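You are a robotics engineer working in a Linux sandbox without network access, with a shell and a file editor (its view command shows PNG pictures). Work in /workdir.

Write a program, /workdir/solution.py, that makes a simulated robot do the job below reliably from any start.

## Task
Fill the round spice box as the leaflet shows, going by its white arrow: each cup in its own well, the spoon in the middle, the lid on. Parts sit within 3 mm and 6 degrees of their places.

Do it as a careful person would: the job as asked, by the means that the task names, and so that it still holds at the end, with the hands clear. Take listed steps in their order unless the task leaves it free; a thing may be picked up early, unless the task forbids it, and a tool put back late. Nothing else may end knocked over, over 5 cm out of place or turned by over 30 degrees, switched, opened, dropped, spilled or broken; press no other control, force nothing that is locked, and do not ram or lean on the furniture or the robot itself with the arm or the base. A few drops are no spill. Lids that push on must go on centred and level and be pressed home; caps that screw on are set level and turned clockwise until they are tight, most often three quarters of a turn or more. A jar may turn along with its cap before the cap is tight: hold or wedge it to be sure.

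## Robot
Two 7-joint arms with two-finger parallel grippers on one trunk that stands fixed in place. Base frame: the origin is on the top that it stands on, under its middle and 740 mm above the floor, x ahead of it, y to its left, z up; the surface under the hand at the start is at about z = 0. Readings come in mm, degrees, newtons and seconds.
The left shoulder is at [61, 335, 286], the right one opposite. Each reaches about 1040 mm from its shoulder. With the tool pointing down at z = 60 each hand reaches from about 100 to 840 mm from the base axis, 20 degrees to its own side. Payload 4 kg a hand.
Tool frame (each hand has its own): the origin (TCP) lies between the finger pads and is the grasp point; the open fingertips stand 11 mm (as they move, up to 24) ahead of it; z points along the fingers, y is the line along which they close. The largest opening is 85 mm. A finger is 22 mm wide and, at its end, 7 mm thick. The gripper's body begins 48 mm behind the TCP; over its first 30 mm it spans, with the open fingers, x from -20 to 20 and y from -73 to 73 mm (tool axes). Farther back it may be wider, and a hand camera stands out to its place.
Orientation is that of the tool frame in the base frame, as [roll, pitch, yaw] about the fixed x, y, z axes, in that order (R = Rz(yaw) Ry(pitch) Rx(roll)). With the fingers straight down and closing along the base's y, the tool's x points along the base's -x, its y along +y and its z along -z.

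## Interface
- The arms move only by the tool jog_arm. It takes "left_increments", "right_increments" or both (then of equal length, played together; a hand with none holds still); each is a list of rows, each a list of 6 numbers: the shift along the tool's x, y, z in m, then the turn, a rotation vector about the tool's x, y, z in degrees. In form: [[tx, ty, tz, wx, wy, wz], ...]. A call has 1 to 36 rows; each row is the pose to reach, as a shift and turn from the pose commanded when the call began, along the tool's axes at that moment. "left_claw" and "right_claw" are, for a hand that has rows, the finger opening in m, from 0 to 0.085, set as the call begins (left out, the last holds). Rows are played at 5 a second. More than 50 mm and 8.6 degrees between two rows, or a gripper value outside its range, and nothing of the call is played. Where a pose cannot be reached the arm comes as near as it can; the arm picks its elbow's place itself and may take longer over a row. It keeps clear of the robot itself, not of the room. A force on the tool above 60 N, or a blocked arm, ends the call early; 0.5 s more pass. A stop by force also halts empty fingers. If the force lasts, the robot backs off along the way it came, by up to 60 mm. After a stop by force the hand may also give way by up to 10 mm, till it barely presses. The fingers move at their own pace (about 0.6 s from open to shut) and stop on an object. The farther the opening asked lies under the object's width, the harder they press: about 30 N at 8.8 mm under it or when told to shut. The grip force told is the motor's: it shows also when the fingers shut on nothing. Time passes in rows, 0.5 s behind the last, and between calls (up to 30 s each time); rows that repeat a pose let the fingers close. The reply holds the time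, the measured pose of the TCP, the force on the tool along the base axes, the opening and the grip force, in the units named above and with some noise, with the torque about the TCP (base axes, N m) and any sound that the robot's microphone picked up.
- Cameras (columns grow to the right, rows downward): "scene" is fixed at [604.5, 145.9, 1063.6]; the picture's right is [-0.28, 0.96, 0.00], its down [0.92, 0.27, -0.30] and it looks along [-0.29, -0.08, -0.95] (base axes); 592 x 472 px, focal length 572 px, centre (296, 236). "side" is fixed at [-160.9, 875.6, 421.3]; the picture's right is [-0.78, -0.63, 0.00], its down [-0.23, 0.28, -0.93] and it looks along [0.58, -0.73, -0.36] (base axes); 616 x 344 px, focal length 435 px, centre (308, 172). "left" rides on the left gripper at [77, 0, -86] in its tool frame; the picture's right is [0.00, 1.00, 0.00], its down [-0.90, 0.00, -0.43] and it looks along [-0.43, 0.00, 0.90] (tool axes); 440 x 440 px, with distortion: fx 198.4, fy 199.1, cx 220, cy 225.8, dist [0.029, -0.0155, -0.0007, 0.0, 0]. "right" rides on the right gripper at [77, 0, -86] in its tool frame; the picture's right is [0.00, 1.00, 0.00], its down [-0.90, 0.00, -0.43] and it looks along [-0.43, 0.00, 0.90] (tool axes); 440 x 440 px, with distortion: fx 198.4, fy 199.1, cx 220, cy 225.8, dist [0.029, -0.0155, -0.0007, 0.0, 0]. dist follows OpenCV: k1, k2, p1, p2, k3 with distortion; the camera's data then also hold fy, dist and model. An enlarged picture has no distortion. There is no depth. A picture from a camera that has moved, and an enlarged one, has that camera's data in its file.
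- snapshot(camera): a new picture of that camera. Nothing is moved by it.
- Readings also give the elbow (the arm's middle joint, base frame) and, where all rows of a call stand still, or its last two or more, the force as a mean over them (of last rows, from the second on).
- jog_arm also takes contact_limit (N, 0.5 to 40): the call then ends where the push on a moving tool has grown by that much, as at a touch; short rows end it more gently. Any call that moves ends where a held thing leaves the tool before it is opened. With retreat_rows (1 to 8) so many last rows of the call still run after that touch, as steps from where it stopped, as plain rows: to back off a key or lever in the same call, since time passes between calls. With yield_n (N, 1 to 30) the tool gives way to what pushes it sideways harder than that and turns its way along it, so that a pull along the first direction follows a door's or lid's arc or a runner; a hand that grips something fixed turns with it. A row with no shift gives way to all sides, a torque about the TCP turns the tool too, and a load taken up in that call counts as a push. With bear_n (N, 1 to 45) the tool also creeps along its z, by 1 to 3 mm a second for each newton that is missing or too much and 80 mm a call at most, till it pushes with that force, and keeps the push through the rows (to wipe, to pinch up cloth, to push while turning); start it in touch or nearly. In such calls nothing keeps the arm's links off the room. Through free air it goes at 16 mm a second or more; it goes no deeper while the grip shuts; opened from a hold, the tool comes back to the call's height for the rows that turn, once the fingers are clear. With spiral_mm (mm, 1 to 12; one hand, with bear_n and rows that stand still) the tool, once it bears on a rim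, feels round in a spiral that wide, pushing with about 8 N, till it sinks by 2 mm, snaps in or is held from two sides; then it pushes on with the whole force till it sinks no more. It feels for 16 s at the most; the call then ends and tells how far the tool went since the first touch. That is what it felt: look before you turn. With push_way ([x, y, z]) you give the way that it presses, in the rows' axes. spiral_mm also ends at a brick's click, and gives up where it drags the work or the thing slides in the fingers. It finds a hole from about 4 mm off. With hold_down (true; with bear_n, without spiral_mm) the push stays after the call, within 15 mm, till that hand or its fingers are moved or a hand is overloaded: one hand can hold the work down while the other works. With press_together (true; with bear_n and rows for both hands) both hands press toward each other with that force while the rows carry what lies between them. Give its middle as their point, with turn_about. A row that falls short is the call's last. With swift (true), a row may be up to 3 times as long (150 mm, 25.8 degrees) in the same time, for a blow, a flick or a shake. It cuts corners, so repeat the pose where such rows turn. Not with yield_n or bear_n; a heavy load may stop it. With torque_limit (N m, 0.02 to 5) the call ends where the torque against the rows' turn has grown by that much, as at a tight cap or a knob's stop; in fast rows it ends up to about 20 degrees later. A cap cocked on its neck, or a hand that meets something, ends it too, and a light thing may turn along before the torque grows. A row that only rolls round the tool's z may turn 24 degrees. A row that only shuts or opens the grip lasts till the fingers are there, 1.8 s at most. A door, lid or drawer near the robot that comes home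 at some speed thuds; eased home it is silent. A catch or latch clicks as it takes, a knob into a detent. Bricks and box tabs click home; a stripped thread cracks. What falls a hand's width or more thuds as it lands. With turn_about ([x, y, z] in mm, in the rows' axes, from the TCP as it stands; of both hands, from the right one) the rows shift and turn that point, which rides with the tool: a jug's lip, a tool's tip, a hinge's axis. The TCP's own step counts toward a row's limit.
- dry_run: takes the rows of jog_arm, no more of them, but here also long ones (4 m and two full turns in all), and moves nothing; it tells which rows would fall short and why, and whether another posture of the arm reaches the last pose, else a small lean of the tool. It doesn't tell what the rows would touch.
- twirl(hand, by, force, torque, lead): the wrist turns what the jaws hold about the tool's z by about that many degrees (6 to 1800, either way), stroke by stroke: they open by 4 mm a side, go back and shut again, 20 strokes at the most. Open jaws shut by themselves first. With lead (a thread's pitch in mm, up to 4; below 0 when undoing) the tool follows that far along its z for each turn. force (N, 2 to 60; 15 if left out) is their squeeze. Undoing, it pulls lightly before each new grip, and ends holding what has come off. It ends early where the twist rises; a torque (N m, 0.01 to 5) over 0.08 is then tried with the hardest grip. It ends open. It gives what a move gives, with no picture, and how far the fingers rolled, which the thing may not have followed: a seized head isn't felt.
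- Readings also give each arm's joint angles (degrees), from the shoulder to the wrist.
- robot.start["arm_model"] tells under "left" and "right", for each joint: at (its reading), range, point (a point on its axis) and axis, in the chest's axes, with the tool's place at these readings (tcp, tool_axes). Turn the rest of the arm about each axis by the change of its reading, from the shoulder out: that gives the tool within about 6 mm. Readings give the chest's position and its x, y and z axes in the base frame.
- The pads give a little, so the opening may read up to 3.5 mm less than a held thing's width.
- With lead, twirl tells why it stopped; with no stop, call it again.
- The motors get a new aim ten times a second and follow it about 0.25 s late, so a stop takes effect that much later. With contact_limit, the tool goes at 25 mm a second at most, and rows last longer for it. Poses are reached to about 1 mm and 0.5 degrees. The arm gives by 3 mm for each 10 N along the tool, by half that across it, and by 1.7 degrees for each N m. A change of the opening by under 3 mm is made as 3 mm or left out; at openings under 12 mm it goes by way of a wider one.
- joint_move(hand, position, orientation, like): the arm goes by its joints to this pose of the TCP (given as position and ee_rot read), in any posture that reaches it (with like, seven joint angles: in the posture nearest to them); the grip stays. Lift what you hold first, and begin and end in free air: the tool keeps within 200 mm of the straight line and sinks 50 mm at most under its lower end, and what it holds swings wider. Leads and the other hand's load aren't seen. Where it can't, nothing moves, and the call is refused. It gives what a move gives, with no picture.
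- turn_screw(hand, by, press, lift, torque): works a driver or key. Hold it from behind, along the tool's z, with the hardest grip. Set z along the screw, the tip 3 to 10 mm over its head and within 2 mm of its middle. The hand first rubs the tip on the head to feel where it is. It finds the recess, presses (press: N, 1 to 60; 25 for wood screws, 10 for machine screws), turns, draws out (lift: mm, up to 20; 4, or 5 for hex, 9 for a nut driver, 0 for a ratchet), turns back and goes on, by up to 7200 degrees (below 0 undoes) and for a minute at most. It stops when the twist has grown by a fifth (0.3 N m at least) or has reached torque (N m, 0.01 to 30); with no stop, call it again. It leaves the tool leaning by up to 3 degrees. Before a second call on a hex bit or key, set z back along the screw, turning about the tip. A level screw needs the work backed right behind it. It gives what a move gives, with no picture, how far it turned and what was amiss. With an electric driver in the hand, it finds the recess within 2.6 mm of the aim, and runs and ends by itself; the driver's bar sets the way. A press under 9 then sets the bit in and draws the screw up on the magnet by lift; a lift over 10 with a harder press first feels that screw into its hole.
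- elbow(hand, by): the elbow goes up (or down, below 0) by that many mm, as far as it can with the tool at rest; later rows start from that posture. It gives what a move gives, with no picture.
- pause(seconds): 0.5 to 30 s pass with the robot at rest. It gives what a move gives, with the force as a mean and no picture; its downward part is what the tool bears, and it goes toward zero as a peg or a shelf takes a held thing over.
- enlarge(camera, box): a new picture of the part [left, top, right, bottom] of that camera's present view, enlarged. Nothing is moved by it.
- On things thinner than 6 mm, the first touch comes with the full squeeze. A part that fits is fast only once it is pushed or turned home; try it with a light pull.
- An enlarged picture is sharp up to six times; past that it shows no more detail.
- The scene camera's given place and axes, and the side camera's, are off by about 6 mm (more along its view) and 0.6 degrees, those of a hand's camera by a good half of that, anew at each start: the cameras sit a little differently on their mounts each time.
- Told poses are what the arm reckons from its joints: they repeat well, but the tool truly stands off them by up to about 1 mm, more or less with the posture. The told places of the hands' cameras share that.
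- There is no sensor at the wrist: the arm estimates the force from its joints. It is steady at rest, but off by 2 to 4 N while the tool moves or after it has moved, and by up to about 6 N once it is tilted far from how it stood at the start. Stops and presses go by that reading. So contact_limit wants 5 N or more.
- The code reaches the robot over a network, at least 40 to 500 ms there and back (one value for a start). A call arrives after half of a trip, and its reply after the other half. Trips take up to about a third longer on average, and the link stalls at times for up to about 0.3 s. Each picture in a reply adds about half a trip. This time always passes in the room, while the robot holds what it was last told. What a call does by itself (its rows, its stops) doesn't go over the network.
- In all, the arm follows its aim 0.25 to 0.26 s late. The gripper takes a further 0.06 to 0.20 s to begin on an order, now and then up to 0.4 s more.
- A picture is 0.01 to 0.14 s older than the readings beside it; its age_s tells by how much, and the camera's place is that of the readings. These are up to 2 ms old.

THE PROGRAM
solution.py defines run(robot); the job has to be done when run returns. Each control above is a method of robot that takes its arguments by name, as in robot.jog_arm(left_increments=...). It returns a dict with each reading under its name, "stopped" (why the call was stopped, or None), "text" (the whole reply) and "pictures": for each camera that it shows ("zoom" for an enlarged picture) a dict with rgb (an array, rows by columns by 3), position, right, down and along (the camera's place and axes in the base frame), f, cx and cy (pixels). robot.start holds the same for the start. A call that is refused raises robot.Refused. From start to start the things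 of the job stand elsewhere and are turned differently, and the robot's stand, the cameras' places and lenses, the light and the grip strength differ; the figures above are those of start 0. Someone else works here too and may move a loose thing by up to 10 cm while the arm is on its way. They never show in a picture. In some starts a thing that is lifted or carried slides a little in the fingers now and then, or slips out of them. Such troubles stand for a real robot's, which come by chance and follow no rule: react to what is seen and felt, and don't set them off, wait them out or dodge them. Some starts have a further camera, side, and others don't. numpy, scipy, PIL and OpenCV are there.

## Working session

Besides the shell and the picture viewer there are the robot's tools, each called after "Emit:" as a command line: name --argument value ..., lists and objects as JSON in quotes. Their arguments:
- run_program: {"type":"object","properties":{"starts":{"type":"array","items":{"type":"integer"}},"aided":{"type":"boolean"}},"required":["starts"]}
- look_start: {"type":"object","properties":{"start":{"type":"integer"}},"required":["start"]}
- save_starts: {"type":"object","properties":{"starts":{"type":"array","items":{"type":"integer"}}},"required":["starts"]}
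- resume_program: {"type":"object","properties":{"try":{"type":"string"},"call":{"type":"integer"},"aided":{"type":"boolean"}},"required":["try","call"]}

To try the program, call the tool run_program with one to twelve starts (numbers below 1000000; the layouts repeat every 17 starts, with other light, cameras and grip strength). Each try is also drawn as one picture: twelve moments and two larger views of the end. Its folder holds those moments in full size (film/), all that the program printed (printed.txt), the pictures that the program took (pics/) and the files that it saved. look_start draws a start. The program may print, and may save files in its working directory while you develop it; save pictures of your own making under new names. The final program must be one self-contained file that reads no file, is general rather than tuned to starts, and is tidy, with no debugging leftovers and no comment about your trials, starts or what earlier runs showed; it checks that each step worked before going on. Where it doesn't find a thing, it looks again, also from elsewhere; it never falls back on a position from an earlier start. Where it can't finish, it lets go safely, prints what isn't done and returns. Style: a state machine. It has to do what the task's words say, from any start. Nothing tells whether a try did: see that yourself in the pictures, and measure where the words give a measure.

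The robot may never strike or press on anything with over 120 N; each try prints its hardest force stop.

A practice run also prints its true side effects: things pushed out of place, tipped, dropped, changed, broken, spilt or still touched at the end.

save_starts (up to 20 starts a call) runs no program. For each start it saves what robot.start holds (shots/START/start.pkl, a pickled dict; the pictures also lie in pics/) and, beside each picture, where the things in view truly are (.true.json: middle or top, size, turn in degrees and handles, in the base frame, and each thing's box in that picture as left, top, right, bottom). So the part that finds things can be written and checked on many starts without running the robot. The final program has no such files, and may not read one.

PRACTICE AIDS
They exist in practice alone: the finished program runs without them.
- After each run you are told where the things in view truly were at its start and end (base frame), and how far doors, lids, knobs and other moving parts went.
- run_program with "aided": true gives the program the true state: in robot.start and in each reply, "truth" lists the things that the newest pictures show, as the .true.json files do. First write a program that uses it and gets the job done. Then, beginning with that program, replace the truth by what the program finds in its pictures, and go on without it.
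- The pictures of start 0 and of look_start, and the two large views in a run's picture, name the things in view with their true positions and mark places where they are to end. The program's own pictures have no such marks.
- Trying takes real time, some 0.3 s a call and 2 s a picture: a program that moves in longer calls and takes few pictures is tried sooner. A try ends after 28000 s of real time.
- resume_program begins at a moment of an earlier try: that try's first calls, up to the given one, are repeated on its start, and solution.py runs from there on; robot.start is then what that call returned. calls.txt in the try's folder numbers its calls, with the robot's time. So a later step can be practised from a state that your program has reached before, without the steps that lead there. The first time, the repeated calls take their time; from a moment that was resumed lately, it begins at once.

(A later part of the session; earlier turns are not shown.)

```bash
cd /workdir; cat src/60_job.py
```

```text
# ---------------------------------------------------------------- the job

class State(Enum):
    """Each state is carried out by the method of Job that has its name, which gives the next one."""
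    SURVEY = "survey"
    CHOOSE = "choose"
    SEARCH = "search"
    SCAN = "scan"
    CALIBRATE = "calibrate"
    APPROACH = "approach"
    INSPECT = "inspect"
    GRASP = "grasp"
    CARRY = "carry"
    ALIGN = "align"
    SEAT = "seat"
    CENTRE = "centre"
    RELEASE = "release"
    VERIFY = "verify"
    SET_DOWN = "set_down"
    RECOVER = "recover"
    GIVE_UP = "give_up"
    FINISH = "finish"
    DONE = "done"


class Job:
    MOST_VISITS = 20  # to one state, for one thing
    MOST_KNOCKS = 3

    def __init__(self, robot):
        self.rig = Rig(robot)
        self.bench = Bench(self.rig)
        self.random = np.random.default_rng()
        self.visits = Counter()
        self.wanted = "leaflet"   # the thing that is being dealt with
        self.hand = None
        self.pick = None          # the planned grasp
        self.shunned = []         # yaws of grasps that failed on this part
        self.other_hand = False   # whether to try the hand that is farther from it
        self.held = None          # the part in the fingers, at the place where it was taken
        self.grip = None          # its foot and axes in the tool frame
        self.seat_pose = None

    def run(self):
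        state = State.SURVEY
        while state is not State.DONE:
            self.visits[self.wanted, state] += 1
            hopeless = self.visits[self.wanted, state] > self.MOST_VISITS or self.rig.knocks > self.MOST_KNOCKS
            if hopeless and state not in (State.CHOOSE, State.FINISH):
                state = State.GIVE_UP
            try:
                state = getattr(self, state.value)()
            except (Setback, ArithmeticError, LookupError, TypeError, ValueError, cv2.error) as setback:
                print(f"{self.wanted}: {setback}")
                state = {State.GIVE_UP: State.FINISH, State.FINISH: State.DONE}.get(state, State.RECOVER)
        left = self.bench.left_to_do()
        print("Not done: " + ", ".join(left) if left else "The box is filled and its lid is on.")

    # Moves that several states share.

    def planner(self, but=None):
        return Planner(self.hand.arm, self.bench.obstacles(but) + self.rig.other(self.hand).obstacles())

    def use(self, hand):
        """Goes on with this hand, once the other is out of its way."""
        if not self.rig.other(hand).parked:
            self.park(self.rig.other(hand))
        self.hand = hand

    def travel(self, postures):
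        """Takes the empty hand to the first of these postures that it has a clear way to."""
        for joints in postures[:4]:
            path = self.planner().joint_path(self.hand.joints, joints, self.hand.width)
            if path is not None:
                return self.hand.swing(path)
        raise Setback(f"the {self.hand.name} arm has no clear way")

    def travel_to(self, poses, costs=0.0):
        """Takes the empty hand to whichever of these poses suits best."""
        index, joints, crowded = self.planner().postures(poses, 85)
        effort = 0.1 * np.abs(joints - self.hand.joints).sum(-1) + 0.2 * np.abs(joints[:, 2])
        self.travel(joints[np.argsort(np.broadcast_to(costs, len(poses))[index] + crowded + effort)])

    def park(self, hand):
        self.hand, side = hand, np.sign(hand.arm.base[1])
        poses = np.array([(*(hand.arm.base + reach * heading(side * out) + 330 * UP), side * out + yaw, 0)
                          for yaw in (90, -90, 180) for out in (0, 20, 40, 60, 80) for reach in (200, 260)])
        self.travel_to(poses, 500 * ~self.bench.on_table(poses, 120) - 0.5 * side * poses[:, 1])
        hand.parked = True

    def retreat(self, distance):
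        """Draws the hand back, upward or along the tool, whichever is freer."""
        pose, planner = self.hand.pose, self.planner(self.wanted)
        ways = np.array([share * distance * way for share in (1, 0.5) for way in (UP, -pose_axes(pose)[:, 2])])
        ends = shifted(pose, ways)
        taken, costs = planner.track(np.array([self.hand.joints] * len(ways)), spread(pose + 0 * ends, ends, 5)[:, 1:])
        self.hand.shift(ways[np.argmin(costs + planner.arm_cost(taken[:, 2:], self.hand.width) - 2 * length(ways))])

    def lift_clear(self):
        self.retreat(max(self.held.kind.carry_height - self.in_hand().foot[2], 2.0))

    def close_up(self, part):
        return self.hand.close_up(part.top, 130 if part.kind is LID else 55)

    def examine(self, part):
        """The part as the hand's camera measures it, from a second side too if in doubt; None if it is not there."""
        views, others = [self.close_up(part)], self.bench.neighbours(part.name) if part.toppled else []
        found, fallen_spoon = measure(views, part, others), part.name == "spoon" and "spoon" in self.bench.scanned
        doubtful = found.share < part.kind.sure_share or abs(found.pitch - part.pitch) > 3
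        if doubtful or part.toppled or fallen_spoon:
            pose = self.hand.pose
            sides = shifted(pose, np.outer((35, -35), pose_axes(pose)[:, 1]))
            self.hand.glide([sides[self.planner().hand_cost(sides[:, None], self.hand.width).argmin()]])
            views.append(self.close_up(part))
            self.hand.glide([pose])
            found = measure(views, part, others, tipped=doubtful and not part.toppled)
        if part.toppled:
            top, foot = (openness(views, way, self.hand.table_tone, others) for way in (found, found.reversed()))
            return None if found.share < 0.5 else found.reversed() if foot - top > 0.5 else found
        if fallen_spoon:
            found = judged(views, found)
        mistaken = part.kind is CUP and spice_of(views[0], found, self.hand.table_tone) != part.name
        return found if found.share > found.kind.least_share and not mistaken else None

    def plan_pick(self, part):
        """The best grasp from which a part can be put in its place, or else set down for a new grasp, or None."""
        picks = []
        for goal in [self.bench.goal(part.name)] * part.placeable + self.bench.resting_places(part):
            for lean in part.leans():
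                picks += filter(None, [self.planner(part.name).pick(part, goal, lean, self.hand.joints, self.shunned)])
                if picks and min(pick.cost for pick in picks) < 110 + 3 * abs(lean) * (not part.toppled):
                    break
            if picks:
                break
        return min(picks, key=lambda pick: pick.cost + abs(pick.lean), default=None)

    def in_hand(self):
        """The held part where it is now, as far as that is known."""
        foot, axes = self.grip
        return self.held.posed(self.hand.position + self.hand.axes @ foot, self.hand.axes @ axes)

    def note_grip(self, foot, axes):
        self.grip = (foot - self.hand.position) @ self.hand.axes, self.hand.axes.T @ axes

    def bring(self, goals):
        """Carries the held part over the first of these places that it has a clear way to; False if there is none.

        A cup keeps over bare ground where it can. The spoon crosses the ring over a cup, as it could jam between two.
        """
        planner, joints, part, (box, axes) = self.planner(), self.hand.joints, self.in_hand(), self.bench.box
        for goal in goals:
            _, corners, cost = planner.carry(joints[None], self.hand.pose[None], np.zeros(1), part, goal)
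            if cost < BLOCKED:
                if part.name in SPICES:
                    corners = planner.skirt(joints, corners, cost, part, goal, self.bench.hazard)
                elif part.kind is SPOON and length((goal.foot - box)[:2]) < BOX_RADIUS < length((part.foot - box)[:2]):
                    corners = planner.lengthwise(joints, corners, part, goal, bearing(axes[:, 0]) + WELL_ANGLES)
                self.hand.glide(corners[1:])
                return True
        return False

    def check_grip(self):
        if not self.hand.holds(self.held.kind):
            raise Setback("it is no longer in the fingers")

    # The states.

    def survey(self):
        """Takes in the first pictures, moves both arms out of the scene camera's way and looks again."""
        if self.hand is None:
            for hand in (None, *self.rig.hands.values()):
                self.bench.look(hand, picture=self.rig.robot.start["pictures"][hand.name if hand else "scene"])
        for name in reversed(HANDS):
            self.park(self.rig.hands[name])
        self.bench.look()
        return State.CHOOSE

    def choose(self):
        """Picks the next thing to deal with, and the hand for it."""
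        bench = self.bench
        if not bench.left_to_do():
            return State.FINISH
        wanted = "leaflet" if not bench.wells else "box" if not bench.box else bench.left_to_do()[0]
        if wanted != self.wanted:
            self.wanted, self.shunned, self.other_hand = wanted, [], False
        if wanted not in bench.loose or (wanted not in SPICES and bench.scanned.get(wanted) == []):
            return State.SCAN if wanted in bench.scanned else State.SEARCH
        hand = self.rig.nearest([bench.loose[wanted].foot, bench.box[0]])
        self.use(self.rig.other(hand) if self.other_hand else hand)
        return State.APPROACH if self.hand.calibrated else State.CALIBRATE

    def search(self):
        """Looks for a missing thing, from the place where a hand's camera sees most of its likely places."""
        if self.visits[self.wanted, State.SEARCH] % 4 == 2:
            self.park(self.hand)
            self.bench.look(wanted=self.wanted)
            return State.CHOOSE
        places = self.bench.likely_places(self.wanted, self.random)
        self.use(self.rig.nearest(places[:3]))
        hand, planner = self.hand, self.planner()
        places = places[np.argsort(length(places - hand.arm.base))[:3 * len(places) // 4 + 4]]
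        spots = self.random.choice(places, 100)[:, :2] + self.random.normal(0, 120, (100, 2))
        poses = np.column_stack([spots, self.random.uniform((160, 0, 0), (330, 360, 15), (100, 3))])
        poses = poses[self.bench.on_table(poses, 20)]
        poses = poses[np.unique(planner.postures(poses, 85)[0])]
        seen = []
        for pose in poses:
            view = hand.camera.carried(pose[:3], pose_axes(pose))
            toward = view.position - places
            sharpness = np.minimum(1, 1.5 / np.abs(view.grain(places))) ** 2
            worth = view.shows(places, 30) * (toward[:, 2] > 0.45 * length(toward)) * sharpness
            blocking = [planner.pillar, *planner.obstacles, *gripper_blocks(pose[:3], pose_axes(pose), hand.width)]
            seen.append(np.mean(worth * ~hidden(view, places, blocking)))
        self.travel_to(poses, -1000 * np.array(seen))
        hand.set_opening(85)
        self.bench.look(hand, self.wanted)
        return State.CHOOSE

    def scan(self):
        """Looks from four sides at a place where a fallen part may lie."""
        bench, name, views = self.bench, self.wanted, []
        place = bench.next_scan(name)
        self.use(self.rig.nearest([place, bench.box[0]]))
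        hand = self.hand
        if not hand.calibrated:
            return State.CALIBRATE
        for side in (135, 45, -45, -135):
            yaws = bearing(place - hand.arm.base) + side + np.array([0, -20, 20])
            poses = np.array([(*(place + out * heading(yaw) + z * UP), yaw, lean) for yaw in yaws
                              for out, z, lean in ((35, 150, -15), (50, 150, 0), (0, 190, 0))])
            with suppress(Setback):
                self.travel_to(poses, 15.0 * (np.arange(len(poses)) % 3))
            hand.set_opening(85)
            if name in bench.look(hand, name) and name in SPICES:
                return State.CHOOSE
            views.append(hand.close_up(place + CUP_RADIUS * UP, SCAN_RADIUS + 20))
        bench.note_fallen(name, place, views, hand.table_tone)
        return State.CHOOSE if name in bench.loose else State.SEARCH

    def calibrate(self):
        """Views the box from three sides, to learn both its exact place and how the hand's camera sits."""
        hand, bench, views = self.hand, self.bench, []
        for side in (100, 180, 260):
            yaw = bearing(bench.box[0] - hand.arm.base) + side
            self.travel_to(np.array([(*(bench.box[0] + z * UP), yaw + off, 0)
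                                     for z in (150, 180) for off in (0, -15, 15, -30, 30)]))
            hand.set_opening(85)
            bench.look(hand)
            views.append(hand.close_up(bench.box[0] + BOX_TOP * UP, 135))
        mount, origin, axes, share = calibrate(views, box_shape(bench.filled()), *bench.box, bench.contents())
        if share < 0.4:
            raise Setback("the views of the box disagree")
        hand.camera.remount(mount)
        hand.calibrated, bench.box = True, (origin, axes)
        return State.CHOOSE

    def approach(self):
        """Plans a grasp and goes there.

        A fallen part with little room is first lifted out in any way that serves, though less readily each time.
        """
        part, picks = self.bench.loose[self.wanted], []
        for kind in part.holds():
            picks += filter(None, [self.plan_pick(part.recast(kind))])
            if picks and picks[-1].roomy:
                break
        preference = 15 + 20 * self.visits[self.wanted, State.SET_DOWN]
        self.pick = min(picks, key=lambda pick: pick.crowding - preference * (pick is picks[0]), default=None)
        if not self.pick:
            self.shunned, self.other_hand = [], not self.other_hand
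            if not self.other_hand:
                self.bench.doubt(part.name)
            raise Setback(f"the {self.hand.name} hand has no way to grasp it")
        self.travel([self.pick.joints])
        self.hand.glide([self.pick.hover], opening=self.pick.part.opening)
        return State.INSPECT

    def inspect(self):
        """Looks whether the part and its neighbours are where the plan has them, and measures the part."""
        bench, name, pick = self.bench, self.wanted, self.pick
        expected = bench.loose[name]
        bench.look(self.hand, name)
        if length((bench.loose[name].top - expected.top)[:2]) > 25:
            return State.CHOOSE
        found = self.examine(bench.loose[name])
        if not found:
            bench.doubt(name)
            raise Setback("it is not where it was seen")
        bench.loose[name], part = found, found.recast(pick.part.kind)
        if found.kind is not expected.kind:
            return State.APPROACH
        turn_needed = min(wrapped(part.grasp_yaws() - pick.grasp[3]), key=abs)
        grasp = part.grasps(pick.grasp[3:4] + turn_needed * (not part.kind.round or abs(turn_needed) > 5), pick.lean)[0]
        way = spread(shifted(grasp, -part.kind.hover * pose_axes(grasp)[:, 2]), grasp, 4)
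        if length(grasp - pick.grasp) > 10 or self.planner(name).hand_cost(way, part.opening) > pick.crowding + 25:
            return State.APPROACH
        pick.part, pick.grasp = part, grasp
        return State.GRASP

    def grasp(self):
        """Goes down to the part, with a last look on the way, shuts the fingers on it and lifts it."""
        hand, part, grasp, seen = self.hand, self.pick.part, self.pick.grasp, self.bench.loose[self.wanted]
        hand.glide([shifted(grasp, -30 * pose_axes(grasp)[:, 2])])
        if not seen.toppled and measure([self.close_up(seen)], seen, []).share < 0.4 * seen.share:
            raise Setback("it has been moved")
        hand.feel(grasp)
        if length(hand.position - grasp[:3]) > 4:
            self.shunned.append(grasp[3])
            raise Setback("the fingers met something on their way down")
        hand.set_opening(part.kind.width - 10)
        if not hand.holds(part.kind):
            hand.set_opening(part.opening)
            raise Setback("the fingers did not get hold of it")
        del self.bench.loose[part.name]
        self.held, self.shunned, self.other_hand = part, [], False
        self.note_grip(part.foot, part.axes)
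        hand.glide(part.lifts(grasp[3:4], self.pick.lean, self.pick.backward)[0, 1:], stride=12)
        return State.CARRY

    def carry(self):
        """Brings the part over its place."""
        self.check_grip()
        return State.ALIGN if self.held.placeable and self.bring([self.bench.goal(self.wanted)]) else State.SET_DOWN

    def align(self):
        """Measures the box and the held part with the same camera, and works out the tool's pose for seating it."""
        self.check_grip()
        hand, bench, part = self.hand, self.bench, self.in_hand()
        pose, shadow = hand.pose, [] if part.kind is LID else [rod(part.foot + 8 * UP, part.foot + 24 * UP, 33)]
        view = hand.close_up(hand.position, 400)
        if not bench.track_box(view, shadow):
            self.retreat(60)
            bench.look()
            bench.look(hand)
            raise Setback("the box is not where it was")
        goal = bench.goal(part.name)
        if length((goal.foot - part.foot)[:2]) > 15 or (not part.kind.round and abs(wrapped(goal.yaw - part.yaw)) > 8):
            return State.CARRY
        frame = turn_z(pose[3])
        foot, axes = measure_held(view if part.kind is LID else self.close_up(part), part, frame)
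        self.note_grip(foot, axes)
        pitch = np.degrees(np.arctan2(frame[:, 0] @ axes[:, 2], axes[2, 2]))
        yaw = pose[3] + (0 if part.kind.round else wrapped(goal.yaw - bearing(axes[:, 0])))
        lean = pose[4] + pitch * (abs(pitch) > 2)
        self.seat_pose = np.append(goal.foot - tool_axes(yaw, lean) @ self.grip[0], [yaw, lean])
        return State.SEAT

    def seat(self):
        """Lowers the part till it rests. If it stops short it is aligned again or, the second time, grasped anew."""
        hand, pose, kind = self.hand, self.seat_pose, self.held.kind
        tries = self.visits[self.wanted, State.SEAT]
        hand.glide([shifted(pose, (hand.pose[2] - pose[2]) * UP)])
        if hand.feel(shifted(pose, kind.entry * UP), stride=5):
            hand.feel(shifted(pose, -4 * UP), stride=2, limit=kind.press)
        if kind.slack < hand.position[2] - pose[2] < kind.entry and tries % 4 == 0:
            hand.spiral()
        self.check_grip()
        if hand.position[2] < pose[2] + kind.slack:
            return State.CENTRE if kind is SPOON else State.RELEASE
        print(f"{self.wanted}: it did not go all the way down")
        self.lift_clear()
        return State.CARRY if tries % 2 else State.SET_DOWN

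    def centre(self):
        """Shifts the spoon to the middle of its slot. Its height is known there, so one view tells its place well."""
        hand, goal = self.hand, self.bench.goal("spoon")
        foot, _, share = fit_body([self.close_up(goal)], seated_spoon_shape, goal.foot, goal.axes,
                                  np.array([6, 6, 0, 0, 0, 3]), (4, 3, 2, 1.5, 1))
        miss = (foot - goal.foot) @ goal.axes[:, 0]
        if share > SPOON.least_share and abs(miss) > 0.7:
            pose = shifted(hand.pose, -miss * goal.axes[:, 0])
            hand.glide([shifted(hand.pose, 3 * UP), shifted(pose, 3 * UP)])
            hand.feel(pose, stride=2, limit=SPOON.press)
        self.check_grip()
        return State.RELEASE

    def release(self):
        self.hand.set_opening(self.held.kind.release)
        self.bench.loose[self.wanted], self.held = self.bench.goal(self.wanted), None
        self.retreat(60)
        return State.VERIFY

    def verify(self):
        """Measures the part in its place, against the box as the same camera sees it."""
        bench, name = self.bench, self.wanted
        shadow = [] if name == "lid" else bench.loose[name].obstacles()
        bench.track_box(self.hand.close_up(self.hand.position, 400), shadow)
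        goal = bench.goal(name)
        part = self.examine(goal)
        if not part:
            bench.note_fall(name, goal.foot)
            raise Setback("it is not in its place")
        miss = length(at_height(part.foot, max(part.foot[2], goal.foot[2])) - goal.foot)
        askew = part.pitch or not part.placeable or (not part.kind.round and abs(wrapped(part.yaw - goal.yaw)) > 5)
        if miss > part.kind.slack or askew:
            bench.loose[name] = part
            raise Setback("it does not sit well in its place")
        del bench.loose[name]
        bench.seated.append(name)
        return State.CHOOSE

    def set_down(self):
        """Sets the held part down on a free place or, with no way to one, on what lies under it.

        A part that was lifted out of a tight spot goes where there is room to turn it over, should that be needed.
        """
        places, sequel = self.bench.resting_places(self.in_hand()), self.held.kind.sequel
        swings = (0, 50, -50, 100, -100) if sequel else ()
        turned = [replace(place, yaw=place.yaw + swing) for place in places for swing in swings]
        picks = (self.plan_pick(place.recast(sequel)) for place in turned)
        self.bring(chain((place for place, pick in zip(turned, picks) if pick and pick.roomy), places))
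        self.hand.feel(shifted(self.hand.pose, (self.held.kind.rest_height - 5 - self.in_hand().foot[2]) * UP))
        part, self.held = self.in_hand(), None
        self.bench.loose[part.name] = part.settled()
        if part.kind.rest_lean:
            self.bench.note_fall(part.name, part.foot)
        self.hand.set_opening(part.kind.release)
        self.retreat(60)
        return State.CHOOSE

    def recover(self):
        """After a setback: goes on with what is still held, or draws back and looks what has become of it."""
        if self.held and self.hand.holds(self.held.kind):
            self.lift_clear()
            return State.CARRY
        if self.held:
            self.bench.note_fall(self.held.name, self.hand.position)
            self.held = None
        if self.hand.position[2] < 160:
            self.retreat(70)
        self.bench.look(self.hand, self.wanted)
        return State.CHOOSE

    def give_up(self):
        if self.held and self.hand.holds(self.held.kind):
            self.set_down()
        elif self.hand.position[2] < 160:
            self.retreat(70)
        return State.FINISH

    def finish(self):
        self.park(self.hand)
        return State.DONE


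def run(robot):
    Job(robot).run()
```

```bash
cd /workdir; cat src/10_kin.py src/12_room.py src/14_plan.py
```

```text
# ---------------------------------------------------------------- geometry

UP = np.array([0.0, 0.0, 1.0])


def turn(axis, angle):
    """Rotation matrices about one axis, for an angle or an array of angles in degrees."""
    x, y, z = axis
    cross = np.array([[0, -z, y], [z, 0, -x], [-y, x, 0]], float)
    angle = np.radians(np.asarray(angle, float))[..., None, None]
    return np.eye(3) + np.sin(angle) * cross + (1 - np.cos(angle)) * (cross @ cross)


def turn_z(angle):
    return turn((0, 0, 1), angle)


def turn_y(angle):
    return turn((0, 1, 0), angle)


def apply(rotation, vector):
    return np.einsum("...ij,...j->...i", rotation, vector)


def transposed(rotation):
    return np.swapaxes(rotation, -1, -2)


def length(vector):
    return np.linalg.norm(vector, axis=-1)


def wrapped(angle, period=360.0):
    return (angle + period / 2) % period - period / 2


def heading(angle):
    """Level unit vectors at these angles from the base's x."""
    angle = np.radians(angle)
    return np.stack([np.cos(angle), np.sin(angle), np.zeros_like(angle)], -1)


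def bearing(vector):
    return np.degrees(np.arctan2(vector[..., 1], vector[..., 0]))


def at_height(point, z):
    point = np.array(point, float)
    point[..., 2] = z
    return point


def tool_axes(yaw, lean=0.0):
    """Tool pointing down with its camera on the side `yaw`; a lean swings the camera over the TCP."""
    return turn_z(yaw) @ turn_y(-np.asarray(lean, float)) @ np.diag([1.0, -1.0, -1.0])


class Arm:
    """Kinematics of one arm, for whole arrays of postures (degrees) at once."""

    def __init__(self, model, chest, chest_axes):
        frame = np.array(chest_axes, float).T
        self.limits = np.array(model["range"], float)
        self.zero = np.array(model["at"], float)
        self.points = np.array(model["point"]) @ frame.T + chest
        self.axes = np.array(model["axis"]) @ frame.T
        self.axes /= length(self.axes)[:, None]
        self.tcp = frame @ model["tcp"] + chest
        self.tool = Rotation.from_matrix(frame @ np.array(model["tool_axes"]).T).as_matrix()
        self.tcp, self.tool, self.points, self.axes = self.forward(np.zeros(7))
        self.zero = np.zeros(7)
        self.signs = np.sign(self.axes[np.arange(7), [2, 1, 2, 1, 2, 1, 2]])
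        self.base = at_height(self.points[0], 0.0)

    def forward(self, joints):
        """TCP, tool axes, and each joint's point and axis."""
        rotation = np.broadcast_to(np.eye(3), joints.shape[:-1] + (3, 3))
        shift = np.zeros(joints.shape[:-1] + (3,))
        points, axes = [], []
        for i in range(7):
            points.append(rotation @ self.points[i] + shift)
            axes.append(rotation @ self.axes[i])
            rotation = rotation @ turn(self.axes[i], joints[..., i] - self.zero[i])
            shift = points[-1] - rotation @ self.points[i]
        return rotation @ self.tcp + shift, rotation @ self.tool, np.stack(points, -2), np.stack(axes, -2)

    def follow(self, joints, tcp, tool, rounds=2):
        """The posture reached by the least joint motion toward a nearby pose, and how far it misses."""
        for done in range(rounds + 1):
            now, now_tool, points, axes = self.forward(joints)
            twist = np.cross(transposed(now_tool), transposed(tool)).sum(-2) / 2
            error = np.concatenate([(tcp - now) / 1000, twist], -1)
            if done == rounds:
                return joints, 1000 * length(error[..., :3]) + 200 * length(now_tool - tool).max(-1)
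            moves = np.concatenate([np.cross(axes, now[..., None, :] - points) / 1000, axes], -1)
            weights = np.linalg.solve(transposed(moves) @ moves + 1e-4 * np.eye(6), error[..., None])
            joints = joints + np.degrees(np.clip((moves @ weights)[..., 0], -0.5, 0.5))

    def posture(self, tcp, tool, swivel, flip):
        """Joint angles for a pose, with the elbow swung `swivel` from upright and the wrist bent to the side `flip`."""
        shoulder, elbow, wrist = self.points[[1, 3, 5], 2]
        upper, fore, hand = elbow - shoulder, wrist - elbow, self.tcp[2] - wrist
        span = tcp - hand * tool[..., 2] - at_height(self.base, shoulder)
        reach = length(span)[..., None]
        along = span / reach
        raised = UP - along[..., 2:] * along
        raised /= length(raised)[..., None] + 1e-9
        swivel = np.radians(swivel)[..., None]
        outward = np.cos(swivel) * raised + np.sin(swivel) * np.cross(along, raised)
        cosine = np.clip((upper ** 2 + reach ** 2 - fore ** 2) / (2 * upper * reach), -1, 1)
        first = cosine * along + np.sqrt(1 - cosine ** 2) * outward
        back = wrapped(bearing(first) - bearing(span))
        leans_back = np.abs(back) > 110
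        q1 = wrapped(bearing(first) + 180 * leans_back)
        q2 = np.degrees(np.arccos(first[..., 2])) * np.where(leans_back, -1, 1)
        frame = turn_z(q1) @ turn_y(q2)
        second = apply(transposed(frame), span - upper * first)
        q3, q4 = bearing(second), np.degrees(np.arccos(np.clip(second[..., 2] / length(second), -1, 1)))
        rest = transposed(frame @ turn_z(q3) @ turn_y(q4)) @ tool @ self.tool.T
        q5 = bearing(rest[..., 2] * np.asarray(flip)[..., None])
        q6 = flip * np.degrees(np.arccos(np.clip(rest[..., 2, 2], -1, 1)))
        q7 = bearing((transposed(turn_z(q5) @ turn_y(q6)) @ rest)[..., 0])
        return self.follow(np.stack([q1, q2, q3, q4, q5, q6, q7], -1) * self.signs, tcp, tool, rounds=3)

    def slack(self, joints):
        """Degrees left to the nearest joint limit."""
        return np.minimum(joints - self.limits[:, 0], self.limits[:, 1] - joints).min(-1)


# ---------------------------------------------------------------- bodies and obstacles

def finger_tip(width):
    """How far the fingertips stand ahead of the TCP at this opening."""
    return min(24.0, np.sqrt(57.0 ** 2 - (width / 2 - 5.0) ** 2) - 32.0)


def hand_parts(width):
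    """The hand as convex parts, each an array of balls (x, y, z, radius) in the tool frame."""
    tip, half = finger_tip(width), width / 2
    parts = []
    for side in (-1, 1):
        parts.append([(x, side * (half + y), tip - 2, 2) for x in (-9, 0, 9) for y in (2, 5)]
                     + [(x, side * (half + 7), tip - z, 6) for x in (-6, 6) for z in (12, 22, 32)])
        parts.append([(x, side * (half + y), tip - 47, 11) for x in (-8, 8) for y in (10, 22)]
                     + [(0, side * (half + 22 + k * (36 - half)), tip - 47 - k * (39 + tip), 16)
                        for k in (0.3, 0.65, 1)])
    parts.append([(0, y, -68, 22) for y in (-22, 0, 22)])
    parts.append([(-44, y, z, 16) for y in (-8, 8) for z in (-90, -112)])
    parts.append([(80, 0, -100, 23), (55, 0, -113, 10)])
    parts.append([(57, y, -150, 26) for y in (-26, 0, 26)])
    parts.append([(0, 0, z, radius) for z, radius in ((-120, 42), (-150, 42), (-185, 44), (-220, 48), (-260, 52))])
    return [np.array(part, float) for part in parts]


def placed(balls, origin, axes):
    """Balls given in a frame, for an array of poses of that frame."""
    centres = balls[:, :3] @ transposed(axes) + origin[..., None, :]
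    return np.concatenate([centres, np.broadcast_to(balls[:, 3:], centres.shape[:-1] + (1,))], -1)


def link_balls(points):
    """Balls along the upper arm (the first six) and the forearm."""
    shoulder, elbow, wrist = (points[..., i, None, :] for i in (1, 3, 5))
    upper = shoulder + np.linspace(0, 1, 7)[:-1, None] * (elbow - shoulder)
    fore = elbow + np.linspace(0, 1, 6)[:, None] * (wrist - elbow)
    centres = np.concatenate([upper, fore], -2)
    radii = np.array([72, 68, 52, 50, 52, 66, 70, 62, 48, 46, 56, 60], float)
    return np.concatenate([centres, np.broadcast_to(radii[:, None], centres.shape[:-1] + (1,))], -1)


def drum(centre, axis, radius, height):
    return "drum", (centre, axis, radius, height)


def column(foot, radius, top):
    return drum(at_height(foot, 0.0), UP, radius, 2 * top)


def block(centre, axes, half_size):
    return "block", (np.array(centre, float), axes, np.array(half_size, float))


def rod(start, end, radius):
    return "rod", (np.array(start, float), np.array(end, float), radius)


def wall(normal, offset):
    return "wall", (np.array(normal, float), offset)


def gripper_blocks(tcp, axes, width):
    """The fingers and the palm, as they stand in the way of the hand's own camera."""
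    pieces = ((12, 4, 20, 21), (14, 8, 32, 18), (20, 17, 62, 26))
    return [block(tcp - 70 * axes[:, 2], axes, (20, 75, 24))] + [
        block(tcp + axes @ (0, side * (width / 2 + y), finger_tip(width) - back), axes, (x, y + 0.7, z))
        for side in (-1, 1) for x, y, back, z in pieces]


def distance_to(obstacle, points):
    kind, shape = obstacle
    if kind == "wall":
        return shape[1] - points @ shape[0]
    if kind == "rod":
        start, end, radius = shape
        share = np.clip((points - start) @ (end - start) / max(length(end - start) ** 2, 1e-9), 0, 1)
        return length(points - start - share[..., None] * (end - start)) - radius
    if kind == "drum":
        centre, axis, radius, height = shape
        along = (points - centre) @ axis
        beyond = np.stack([length(points - centre - along[..., None] * axis) - radius, np.abs(along) - height / 2], -1)
    else:
        beyond = np.abs((points - shape[0]) @ shape[1]) - shape[2]
    return length(np.maximum(beyond, 0)) + np.minimum(beyond.max(-1), 0)


def gaps(obstacles, balls, horizon=30.0):
    """For each set of balls, its gap to each obstacle, up to the horizon."""
    sets = balls.reshape(-1, *balls.shape[-2:])
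    result = np.full((len(sets), len(obstacles) + 1), horizon)
    for first in range(0, sets.shape[1], 6):
        group = sets[:, first:first + 6]
        middle = group[..., :3].mean(1)
        size = (length(group[..., :3] - middle[:, None]) + group[..., 3]).max(1)
        for i, obstacle in enumerate(obstacles):
            near = np.flatnonzero(distance_to(obstacle, middle) - size < horizon)
            if len(near):
                gap = (distance_to(obstacle, group[near, :, :3]) - group[near, :, 3]).min(1)
                result[near, i] = np.minimum(result[near, i], gap)
    return result.reshape(balls.shape[:-2] + (-1,))


def crowding(gap):
    """A cost that grows as the gaps along the last axis close, and soars once one is shut."""
    return (40 * np.exp(-np.maximum(gap, 0) / 5) + np.where(gap < 0, BLOCKED - 50 * gap, 0)).sum(-1)


BLOCKED = 1000.0
TABLE = wall(-UP, 0.0)
MAST_BALLS = [np.array([(0, 0, 45, 50), (0, 0, 60, 50)], float),
              np.array([(-95, 0, 104, 30), (45, 0, 104, 30)], float),
              np.array([(0, 0, 110, 26), (-245, 0, 1000, 26)], float)]
MAST = [column((0, 0, 0), 56, 75), block((-28, 0, 104), np.eye(3), (97, 36, 23)), rod((0, 0, 110), (-245, 0, 1000), 28)]


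# ---------------------------------------------------------------- motion planning

def spread(start, end, count):
    """Evenly spaced steps from start to end, along a new next-to-last axis."""
    return start[..., None, :] + np.linspace(0, 1, count)[:, None] * (end - start)[..., None, :]


def through(corners, count):
    """Steps along straight pieces through the corners (next-to-last axis), the first corner left out."""
    steps = spread(corners[..., :-1, :], corners[..., 1:, :], count + 1)[..., 1:, :]
    return steps.reshape(corners.shape[:-2] + (-1, corners.shape[-1]))


def pose_axes(pose):
    """A pose is (x, y, z, yaw, lean)."""
    return tool_axes(pose[..., 3], pose[..., 4])


def shifted(pose, shift):
    return pose + np.concatenate([shift, np.zeros(np.shape(shift)[:-1] + (2,))], -1)


class Planner:
    """Finds clear postures and paths for one arm among given obstacles."""

    def __init__(self, arm, obstacles):
        self.arm, self.obstacles, self.pillar = arm, obstacles, column(arm.base, 54, 230)
        self.random = np.random.default_rng()

    def hand_cost(self, poses, width):
        """Crowding of the hand alone along paths of poses."""
        balls = placed(np.concatenate(hand_parts(width)), poses[..., :3], pose_axes(poses))
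        return crowding(gaps(self.obstacles + [self.pillar], balls).min(-2))

    def arm_cost(self, joints, width, load=None):
        """Crowding of the arm, with the hand's load, along paths of postures, and nearness to the joint limits."""
        tcp, tool, points, _ = self.arm.forward(joints)
        hand, links = placed(np.concatenate(hand_parts(width)), tcp, tool), link_balls(points)
        if load is not None:
            hand = np.concatenate([hand, placed(load, tcp, tool)], -2)
        outer = np.concatenate([hand, links[..., 9:, :]], -2)
        upper, far = links[..., None, :4, :], outer[..., -15:, None, :]
        own = (length(far[..., :3] - upper[..., :3]) - far[..., 3] - upper[..., 3]).min((-1, -2))
        gap = np.concatenate([gaps(self.obstacles, np.concatenate([links[..., 1:, :], hand], -2)),
                              gaps([self.pillar, rod(*self.arm.points[[1, 1]], 70)], outer),
                              own[..., None]], -1)
        slack = self.arm.slack(joints).min(-1)
        return crowding(gap.min(-2)) + crowding(slack[..., None] - 3)

    def postures(self, poses, width):
        """For each usable way to hold each pose: the pose's index, the joint angles and a cost."""
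        index, swivel, flip = (a.ravel() for a in np.meshgrid(np.arange(len(poses)), (0, -20, 20, -45, 45), (1, -1)))
        joints, miss = self.arm.posture(poses[index, :3], pose_axes(poses[index]), swivel, flip)
        usable = (miss < 0.5) & (self.arm.slack(joints) > 4) & (np.abs(joints[:, 3]) > 22)
        index, swivel, joints = index[usable], swivel[usable], joints[usable]
        if not len(index):
            return index, joints, np.zeros(0)
        cost = self.arm_cost(joints[:, None], width) + 0.15 * np.abs(swivel) + 10 * np.exp(-np.abs(joints[:, 5]) / 12)
        order = np.argsort(cost)[:np.sum(cost < BLOCKED)]
        return index[order], joints[order], cost[order]

    def track(self, joints, poses):
        """The postures that the arm takes along paths of poses, and a cost for falling short or whipping round."""
        taken, worst, axes = [joints], 0, pose_axes(poses)
        for k in range(poses.shape[-2]):
            joints, miss = self.arm.follow(joints, poses[..., k, :3], axes[..., k, :, :])
            worst = np.maximum(worst, miss)
            taken.append(joints)
        taken = np.stack(taken, -2)
        travel = np.abs(np.diff(taken, axis=-2))
        stretched = np.abs(taken[..., 3]).min(-1) < 18
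        whipping = np.maximum(travel[..., :6].max((-1, -2)) - 12, 0)
        return taken, BLOCKED * ((worst > 2.0) | stretched) + 0.03 * travel.sum((-1, -2)) + 4 * whipping

    def search(self, start, end, scatter, cost_of, good=60.0):
        """Corners of the cheapest path found from start to end: straight if that is good, else by two detour points."""
        best = spread(start, end, 4)
        best_cost = cost_of(best[None])[0]
        if best_cost < good:
            return best[[0, 3]], best_cost
        for scale in (0.5, 1.0, 1.5, 1.0, 0.6, 1.5, 1.0, 0.5):
            tries = np.repeat(best[None], 90, 0)
            noise = self.random.normal(size=(90, 3, len(start))) * scatter * scale * self.random.random((90, 1, 1))
            tries[:, 1:3] += noise[:, :2] + noise[:, 2:]
            costs = cost_of(tries)
            if costs.min() < best_cost:
                best, best_cost = tries[costs.argmin()], costs.min()
            if best_cost < 2 * good:
                break
        return best, best_cost

    def joint_path(self, start, end, width):
        """Postures to pass through with the empty hand, or None."""
        ends = self.arm_cost(np.array([start, end])[:, None], width)

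        def cost_of(corners):
            steps = through(corners, 10)
            if ends[0] >= BLOCKED:
                steps = steps[:, 4:]
            travel = np.abs(np.diff(corners, axis=1)).sum((1, 2))
            return self.arm_cost(steps, width) - ends[ends < BLOCKED].sum() + 0.02 * travel

        corners, cost = self.search(start, end, np.array([25, 20, 20, 20, 15, 20, 15.0]), cost_of, good=25.0)
        return corners[1:] if cost + ends[ends < BLOCKED].sum() < BLOCKED else None

    def carry_cost(self, joints, corners, part, drop, steps=24):
        """Cost of carrying a part through the corners and of lowering it by `drop` at the last one."""
        taken, cost = self.track(joints, through(corners, steps // (corners.shape[1] - 1)))
        cost = cost + self.arm_cost(taken[:, 1:], part.kind.width, part.kind.load(corners[0, 0, 4]))
        last = corners[:, -1]
        taken, lowering = self.track(taken[:, -1], spread(last, shifted(last, -drop * UP), 4)[:, 1:])
        return cost + lowering + self.arm_cost(taken, part.kind.release)

    def carry(self, joints, starts, costs, part, goal):
        """The best way to bring a part over its goal from any of the lifted starts: index, corners and cost.

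        A spoon that lies on its side or face down is tipped on the way, so far that it falls over when it is let go.
        """
        kind, lean = part.kind, part.kind.rest_lean or starts[0, 4]
        drop, any_yaw = kind.carry_height - goal.foot[2], kind.round or kind.rest_lean
        if any_yaw:
            yaws = np.arange(0.0, 360.0, 12.0)
        else:
            yaws = np.unique(np.round(wrapped(starts[:, 3] + goal.yaw - part.yaw), 2))
        ends = goal.grasps(yaws, lean)
        end_costs = self.hand_cost(spread(ends, shifted(ends, drop * UP), 3), kind.release)
        reached = np.isin(np.arange(len(ends)), self.postures(ends, kind.release)[0])
        pairs = []
        for i, start in enumerate(starts):
            swing = wrapped(bearing(goal.foot - self.arm.base) - bearing(start[:3] - self.arm.base))
            for j in np.flatnonzero(reached & (end_costs < BLOCKED)):
                if any_yaw or abs(wrapped(yaws[j] - start[3] - goal.yaw + part.yaw)) < 0.1:
                    for roll in wrapped(yaws[j] - start[3] - swing) + np.array([-360, 0, 360]):
                        if abs(roll) < 300:
                            pairs.append((costs[i] + end_costs[j] + 0.06 * abs(roll), i, j, start[3] + swing + roll))
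        if not pairs:
            return 0, None, np.inf
        pairs = np.array(sorted(pairs))
        ranks = np.linspace(0, 1, 130) ** 2.5 * (len(pairs) - 1) // 1 + np.arange(130)
        pairs = pairs[np.unique(ranks).astype(int) % len(pairs)]
        index = pairs[:, 1].astype(int)
        ends = shifted(ends[pairs[:, 2].astype(int)], drop * UP)
        ends[:, 3] = pairs[:, 3]
        corners = np.stack([starts[index], ends], 1)
        totals = costs[index] + self.carry_cost(joints[index], corners, part, drop)
        order = np.argsort(totals)
        best = index[order[0]], corners[order[0]], totals[order[0]]
        for k in order[[0, len(order) // 8, len(order) // 3]] if best[2] >= BLOCKED else ():
            def cost_of(tries):
                tries[..., 2] = np.maximum(tries[..., 2], corners[k, :, 2].min())
                return self.carry_cost(np.repeat(joints[index[k]][None], len(tries), 0), tries, part, drop)

            found, cost = self.search(*corners[k], np.array([70, 70, 60, 30, 0.0]), cost_of, good=80.0)
            if cost + costs[index[k]] < best[2]:
                best = index[k], found, cost + costs[index[k]]
            if best[2] < BLOCKED:
                break
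        return best

    def skirt(self, joints, corners, cost, part, goal, hazard):
        """A way with the same ends that passes over less, if any. `hazard` rates the ground under given points."""
        middle, half = corners[[0, -1], :2].mean(0), 200 + length((corners[-1] - corners[0])[:2]) / 2
        ticks = np.arange(-half, half + 10, 5.0)
        x, y = np.meshgrid(middle[0] + ticks, middle[1] + ticks, indexing="ij")
        ground, drop = hazard(np.stack([x, y, np.zeros_like(x)], -1)), part.kind.carry_height - goal.foot[2]

        def exposure(starts, ends):
            cells = np.clip((spread(starts, ends, 40) - middle + half) / 5 + 0.5, 0, len(ticks) - 1).astype(int)
            return length(ends - starts) * (0.08 + ground[cells[..., 0], cells[..., 1]].mean(-1)) + 4

        best = cost + exposure(corners[:-1, :2], corners[1:, :2]).sum(), corners
        for _ in range(6):
            nodes = np.concatenate([corners[[0, -1], :2], middle + self.random.uniform(-half, half, (160, 2))])
            totals, before = dijkstra(exposure(nodes[:, None], nodes[None]), indices=1, return_predecessors=True)
            path = [0]
            while path[-1] != 1:
                path.append(before[path[-1]])
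            gone = np.cumsum(np.append(0, length(np.diff(nodes[path], axis=0)) + 1e-6))
            way = np.column_stack([nodes[path],
                                   corners[0, 2:] + np.outer(gone / gone[-1], (corners[-1] - corners[0])[2:])])
            if totals[0] < best[0]:
                total = totals[0] + self.carry_cost(joints[None], way[None], part, drop, 48)[0]
                best = min(best, (total, way), key=lambda option: option[0])
        return best[1]

    def lengthwise(self, joints, corners, part, goal, sides):
        """A way with the same ends that brings a long part in lengthwise from one of these bearings, if any."""
        start, end, drop, ways = corners[0], corners[-1], part.kind.carry_height - goal.foot[2], []
        for side in sides:
            swing = wrapped(2 * (side - goal.yaw)) / 2
            above = replace(goal, foot=goal.foot + drop * UP, yaw=goal.yaw + swing)
            inner = above.grasps(end[3:4] + swing, end[4])[0]
            ways.append([start, shifted(inner, (BOX_RADIUS + 40) * heading(side)), inner, end])
        ways = np.array(ways)
        costs = length(ways[:, 1] - start) + self.carry_cost(np.array([joints] * len(ways)), ways, part, drop)
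        return ways[costs.argmin()] if costs.min() < BLOCKED else corners

    def pick(self, part, goal, lean, posture, shunned):
        """For an arm in this posture, the best grasp at this lean from which the part gets to its goal, or None."""
        kind = part.kind
        grasps = part.grasps(part.grasp_yaws(), lean)
        grasps = grasps[(np.abs(grasps[:, 4]) < 70) & (np.abs(wrapped(grasps[:, 3:4] - np.array(shunned))) > 15).all(1)]
        hovers = shifted(grasps, -kind.hover * pose_axes(grasps)[..., 2])
        crowded = self.hand_cost(spread(hovers, grasps, 4), part.opening) if len(grasps) else np.zeros(0)
        clear = crowded < BLOCKED
        grasps, hovers, crowded = grasps[clear], hovers[clear], crowded[clear]
        index, joints, _ = self.postures(hovers, part.opening) if clear.any() else ((), None, None)
        if not len(index):
            return None
        grasps, hovers, crowded = grasps[index], hovers[index], crowded[index]
        taken, costs = self.track(joints, spread(hovers, grasps, 5)[:, 1:])
        costs = costs + self.arm_cost(taken, part.opening) + 0.7 * part.skew(grasps[:, 3]) ** 2
        costs = costs + 0.1 * np.abs(joints[:, 2]) + 0.03 * np.abs(joints - posture).sum(-1)
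        lifts = np.stack([part.lifts(grasps[:, 3], lean, backward) for backward in (False, True)])
        count = 2 + int(abs(part.pitch) / 10)
        tracks = [self.track(taken[:, -1], through(lift, count)) for lift in lifts]
        at_pillar, *resting = gaps([self.pillar, *self.obstacles], placed(kind.balls, part.foot, part.axes))
        rising = Planner(self.arm, [obstacle for obstacle, gap in zip(self.obstacles, resting) if gap > 2])
        load = kind.load(lean) - (0, 0, 0, max(2 - at_pillar, 0))
        lifting = np.array([cost + rising.arm_cost(path[:, count:], kind.width, load) + 10 * backward
                            for backward, (path, cost) in enumerate(tracks)])
        way, rows = lifting.argmin(0), np.arange(len(costs))
        lifts, costs = lifts[way, rows], costs + lifting[way, rows]
        lifted = np.array([path[:, -1] for path, _ in tracks])[way, rows]
        order = np.argsort(costs)
        order = order[costs[order] < BLOCKED]
        order = order[np.sort(np.unique(index[order] * 2 + (joints[order, 5] > 0), return_index=True)[1])][:16]
        if not len(order):
            return None
        best, _, cost = self.carry(lifted[order], lifts[order, -1], costs[order], part, goal)
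        if cost >= BLOCKED:
            return None
        k = order[best]
        return Pick(part, lean, joints[k], hovers[k], grasps[k], bool(way[k]), crowded[k], cost)
```

View /workdir/runs/042_start142/film.png

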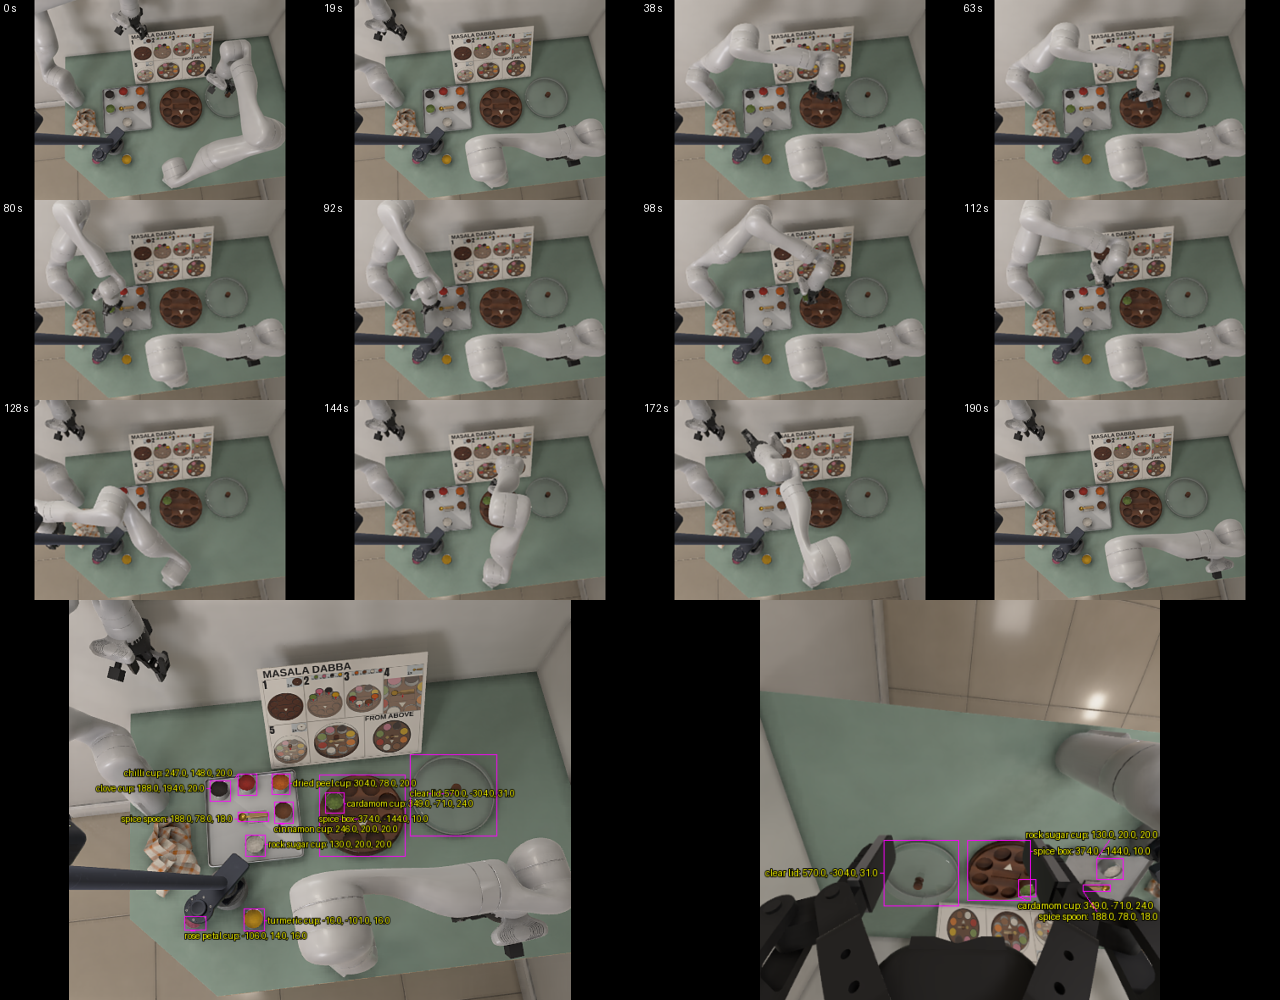

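```bash
cd /workdir; ls runs/042_start142/pics | tail -50 | head -20; sed -n 1,110p src/24_find.py
```

```text
070_zoom.json
070_zoom.png
074_right.json
074_right.png
075_zoom.json
075_zoom.png
079_right.json
079_right.png
080_zoom.json
080_zoom.png
085_right.json
085_right.png
086_right.json
086_right.png
087_right.json
087_right.png
088_right.json
088_right.png
089_right.json
089_right.png


# ---------------------------------------------------------------- finding things by colour

CELL, LIKELY = 2.5, 0.4
WORK_AREA = np.array([(-300.0, -800.0), (850.0, 800.0)])


def tones_of(colours):
    red, green, blue = np.moveaxis(np.log(colours + 6), -1, 0)
    return np.stack([(red + green + blue) / 3, red - green, (red + green) / 2 - blue], -1)


def likeness(tones, tone, spread=(0.35, 0.15, 0.2)):
    return np.exp(-0.5 * (((tones - np.float32(tone)) / np.float32(spread)) ** 2).sum(-1))


def table_like(tones):
    return (tones[..., 1] < 0.05) & (np.abs(tones[..., 2] - 0.05) < 0.2) & (tones[..., 0] > -0.8)


class Survey(View):
    """A wide view, with its tones taken against the table and with what stands in front of the table blanked out."""

    def __init__(self, picture, mount, blocking, bodies):
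        super().__init__(picture, mount, blocking)
        self.open = np.ones(self.image.shape[:2], np.float32)
        for balls in bodies:
            self.blank(balls)
        self.tones = tones_of(self.image)
        spots = self.grid(0.0, 12.0)[0].reshape(-1, 3)
        tones = self.colours(spots[self.sees(spots)], self.tones)
        tones = tones[(tones[:, 0] > 4.1) & (np.abs(tones[:, 2]) < 0.3)]
        self.useful = len(tones) > 50
        if self.useful:
            self.table_tone = np.median(tones[tones[:, 1] < np.quantile(tones[:, 1], 0.08) + 0.05], 0)
            self.tones -= self.table_tone

    def blank(self, balls):
        """Blanks out the convex hull of some balls."""
        depth = (balls[:, :3] - self.position) @ self.axes[:, 2]
        balls = balls[depth > balls[:, 3] + 4]
        if len(balls):
            rims = balls[:, None, :3] + balls[:, None, 3:] * circle(1, 12)[0] @ self.axes.T
            pixels = np.clip(self.project(rims.reshape(-1, 3)), -9000, 9000).astype(np.int32)
            cv2.fillConvexPoly(self.open, cv2.convexHull(pixels), 0.0)

    def clear(self, points):
        return self.shows(points) & (self.colours(points, self.open) > 0.5)

    def sees(self, points):
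        """Which points are seen from far enough above."""
        toward = self.position - points
        return self.clear(points) & (toward[..., 2] > 0.38 * length(toward))

    def covers(self, feet):
        """Which of these places are seen well enough for a cup to be found there."""
        tops = at_height(feet, CUP_HEIGHT)
        return self.sees(tops[..., None, :] + circle(CUP_RADIUS, 4)[0]).all(-1) & (self.grain(tops) < 2.4)

    def grid(self, z, cell=CELL):
        """Points over the part of the work area in view, at one height."""
        border = self.on_level(self.size * np.array([(u, v) for u in (0, 0.5, 1) for v in (0, 0.5, 1)]), z)[:, :2]
        near = np.clip(border, self.position[:2] - 2.4 * self.position[2], self.position[:2] + 2.4 * self.position[2])
        low, high = np.clip([near.min(0), near.max(0)], *WORK_AREA)
        x, y = np.meshgrid(*(np.arange(start, end + 2 * cell, cell) for start, end in zip(low, high)), indexing="ij")
        points = np.stack([x, y, np.full_like(x, z)], -1)
        return points, self.sees(points)

    def from_above(self, z):
        """Points of a level grid, the tones that are seen there, and which of them are in view."""
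        points, seen = self.grid(z)
        return points, self.colours(points, self.tones), seen


def disc_mean(values, radius, inner=0.0):
    steps = np.arange(-int(radius / CELL), int(radius / CELL) + 1) * CELL
    distance = np.hypot(*np.meshgrid(steps, steps))
    kernel = np.float32((distance <= radius) & (distance >= inner))
    return cv2.filter2D(np.float32(values), -1, kernel / kernel.sum(), borderType=cv2.BORDER_CONSTANT)


def all_round(values, radius, count=12):
    """The values found at this distance from each cell, for each of several directions."""
    shifts = circle(radius / CELL, count)[0]
    return np.array([cv2.warpAffine(values, np.float32([[1, 0, y], [0, 1, x]]), values.shape[1::-1])
                     for x, y, _ in shifts])


def peaks(score, points, count, least):
    """The highest local maxima as (score, point)."""
    score = np.float32(score)
    found = np.argwhere((score == cv2.dilate(score, np.ones((13, 13), np.uint8))) & (score > least))
    return sorted(((float(score[i, j]), points[i, j]) for i, j in found), key=lambda peak: -peak[0])[:count]


def table_points(view):
    """Points of the table top, well inside its edges, as far as this view shows it."""
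    points, tones, seen = view.from_above(0.0)
    solid = disc_mean(table_like(cv2.blur(tones, (3, 3))) & seen, 25) > 0.98
    labels = ndimage.label(solid)[0]
    large = np.flatnonzero(np.bincount(labels.ravel())[1:] * CELL ** 2 > 80 ** 2) + 1
    return points[np.isin(labels, large)][:, :2]


def fit_box(view, filled, origin, axes, sigmas, reaches, obstacles, least):
    """The box's pose near a guess, turned by some wells if that fits clearly better, and the share of it found."""
    shape = box_shape(filled)
    origin, axes, share = fit_body([view], shape, origin, axes, sigmas, reaches, obstacles, least=least)
    best = max((fit_body([view], shape, origin, turn_z(yaw) @ axes, sigmas / 6, reaches[-1:], obstacles, least=least)
```

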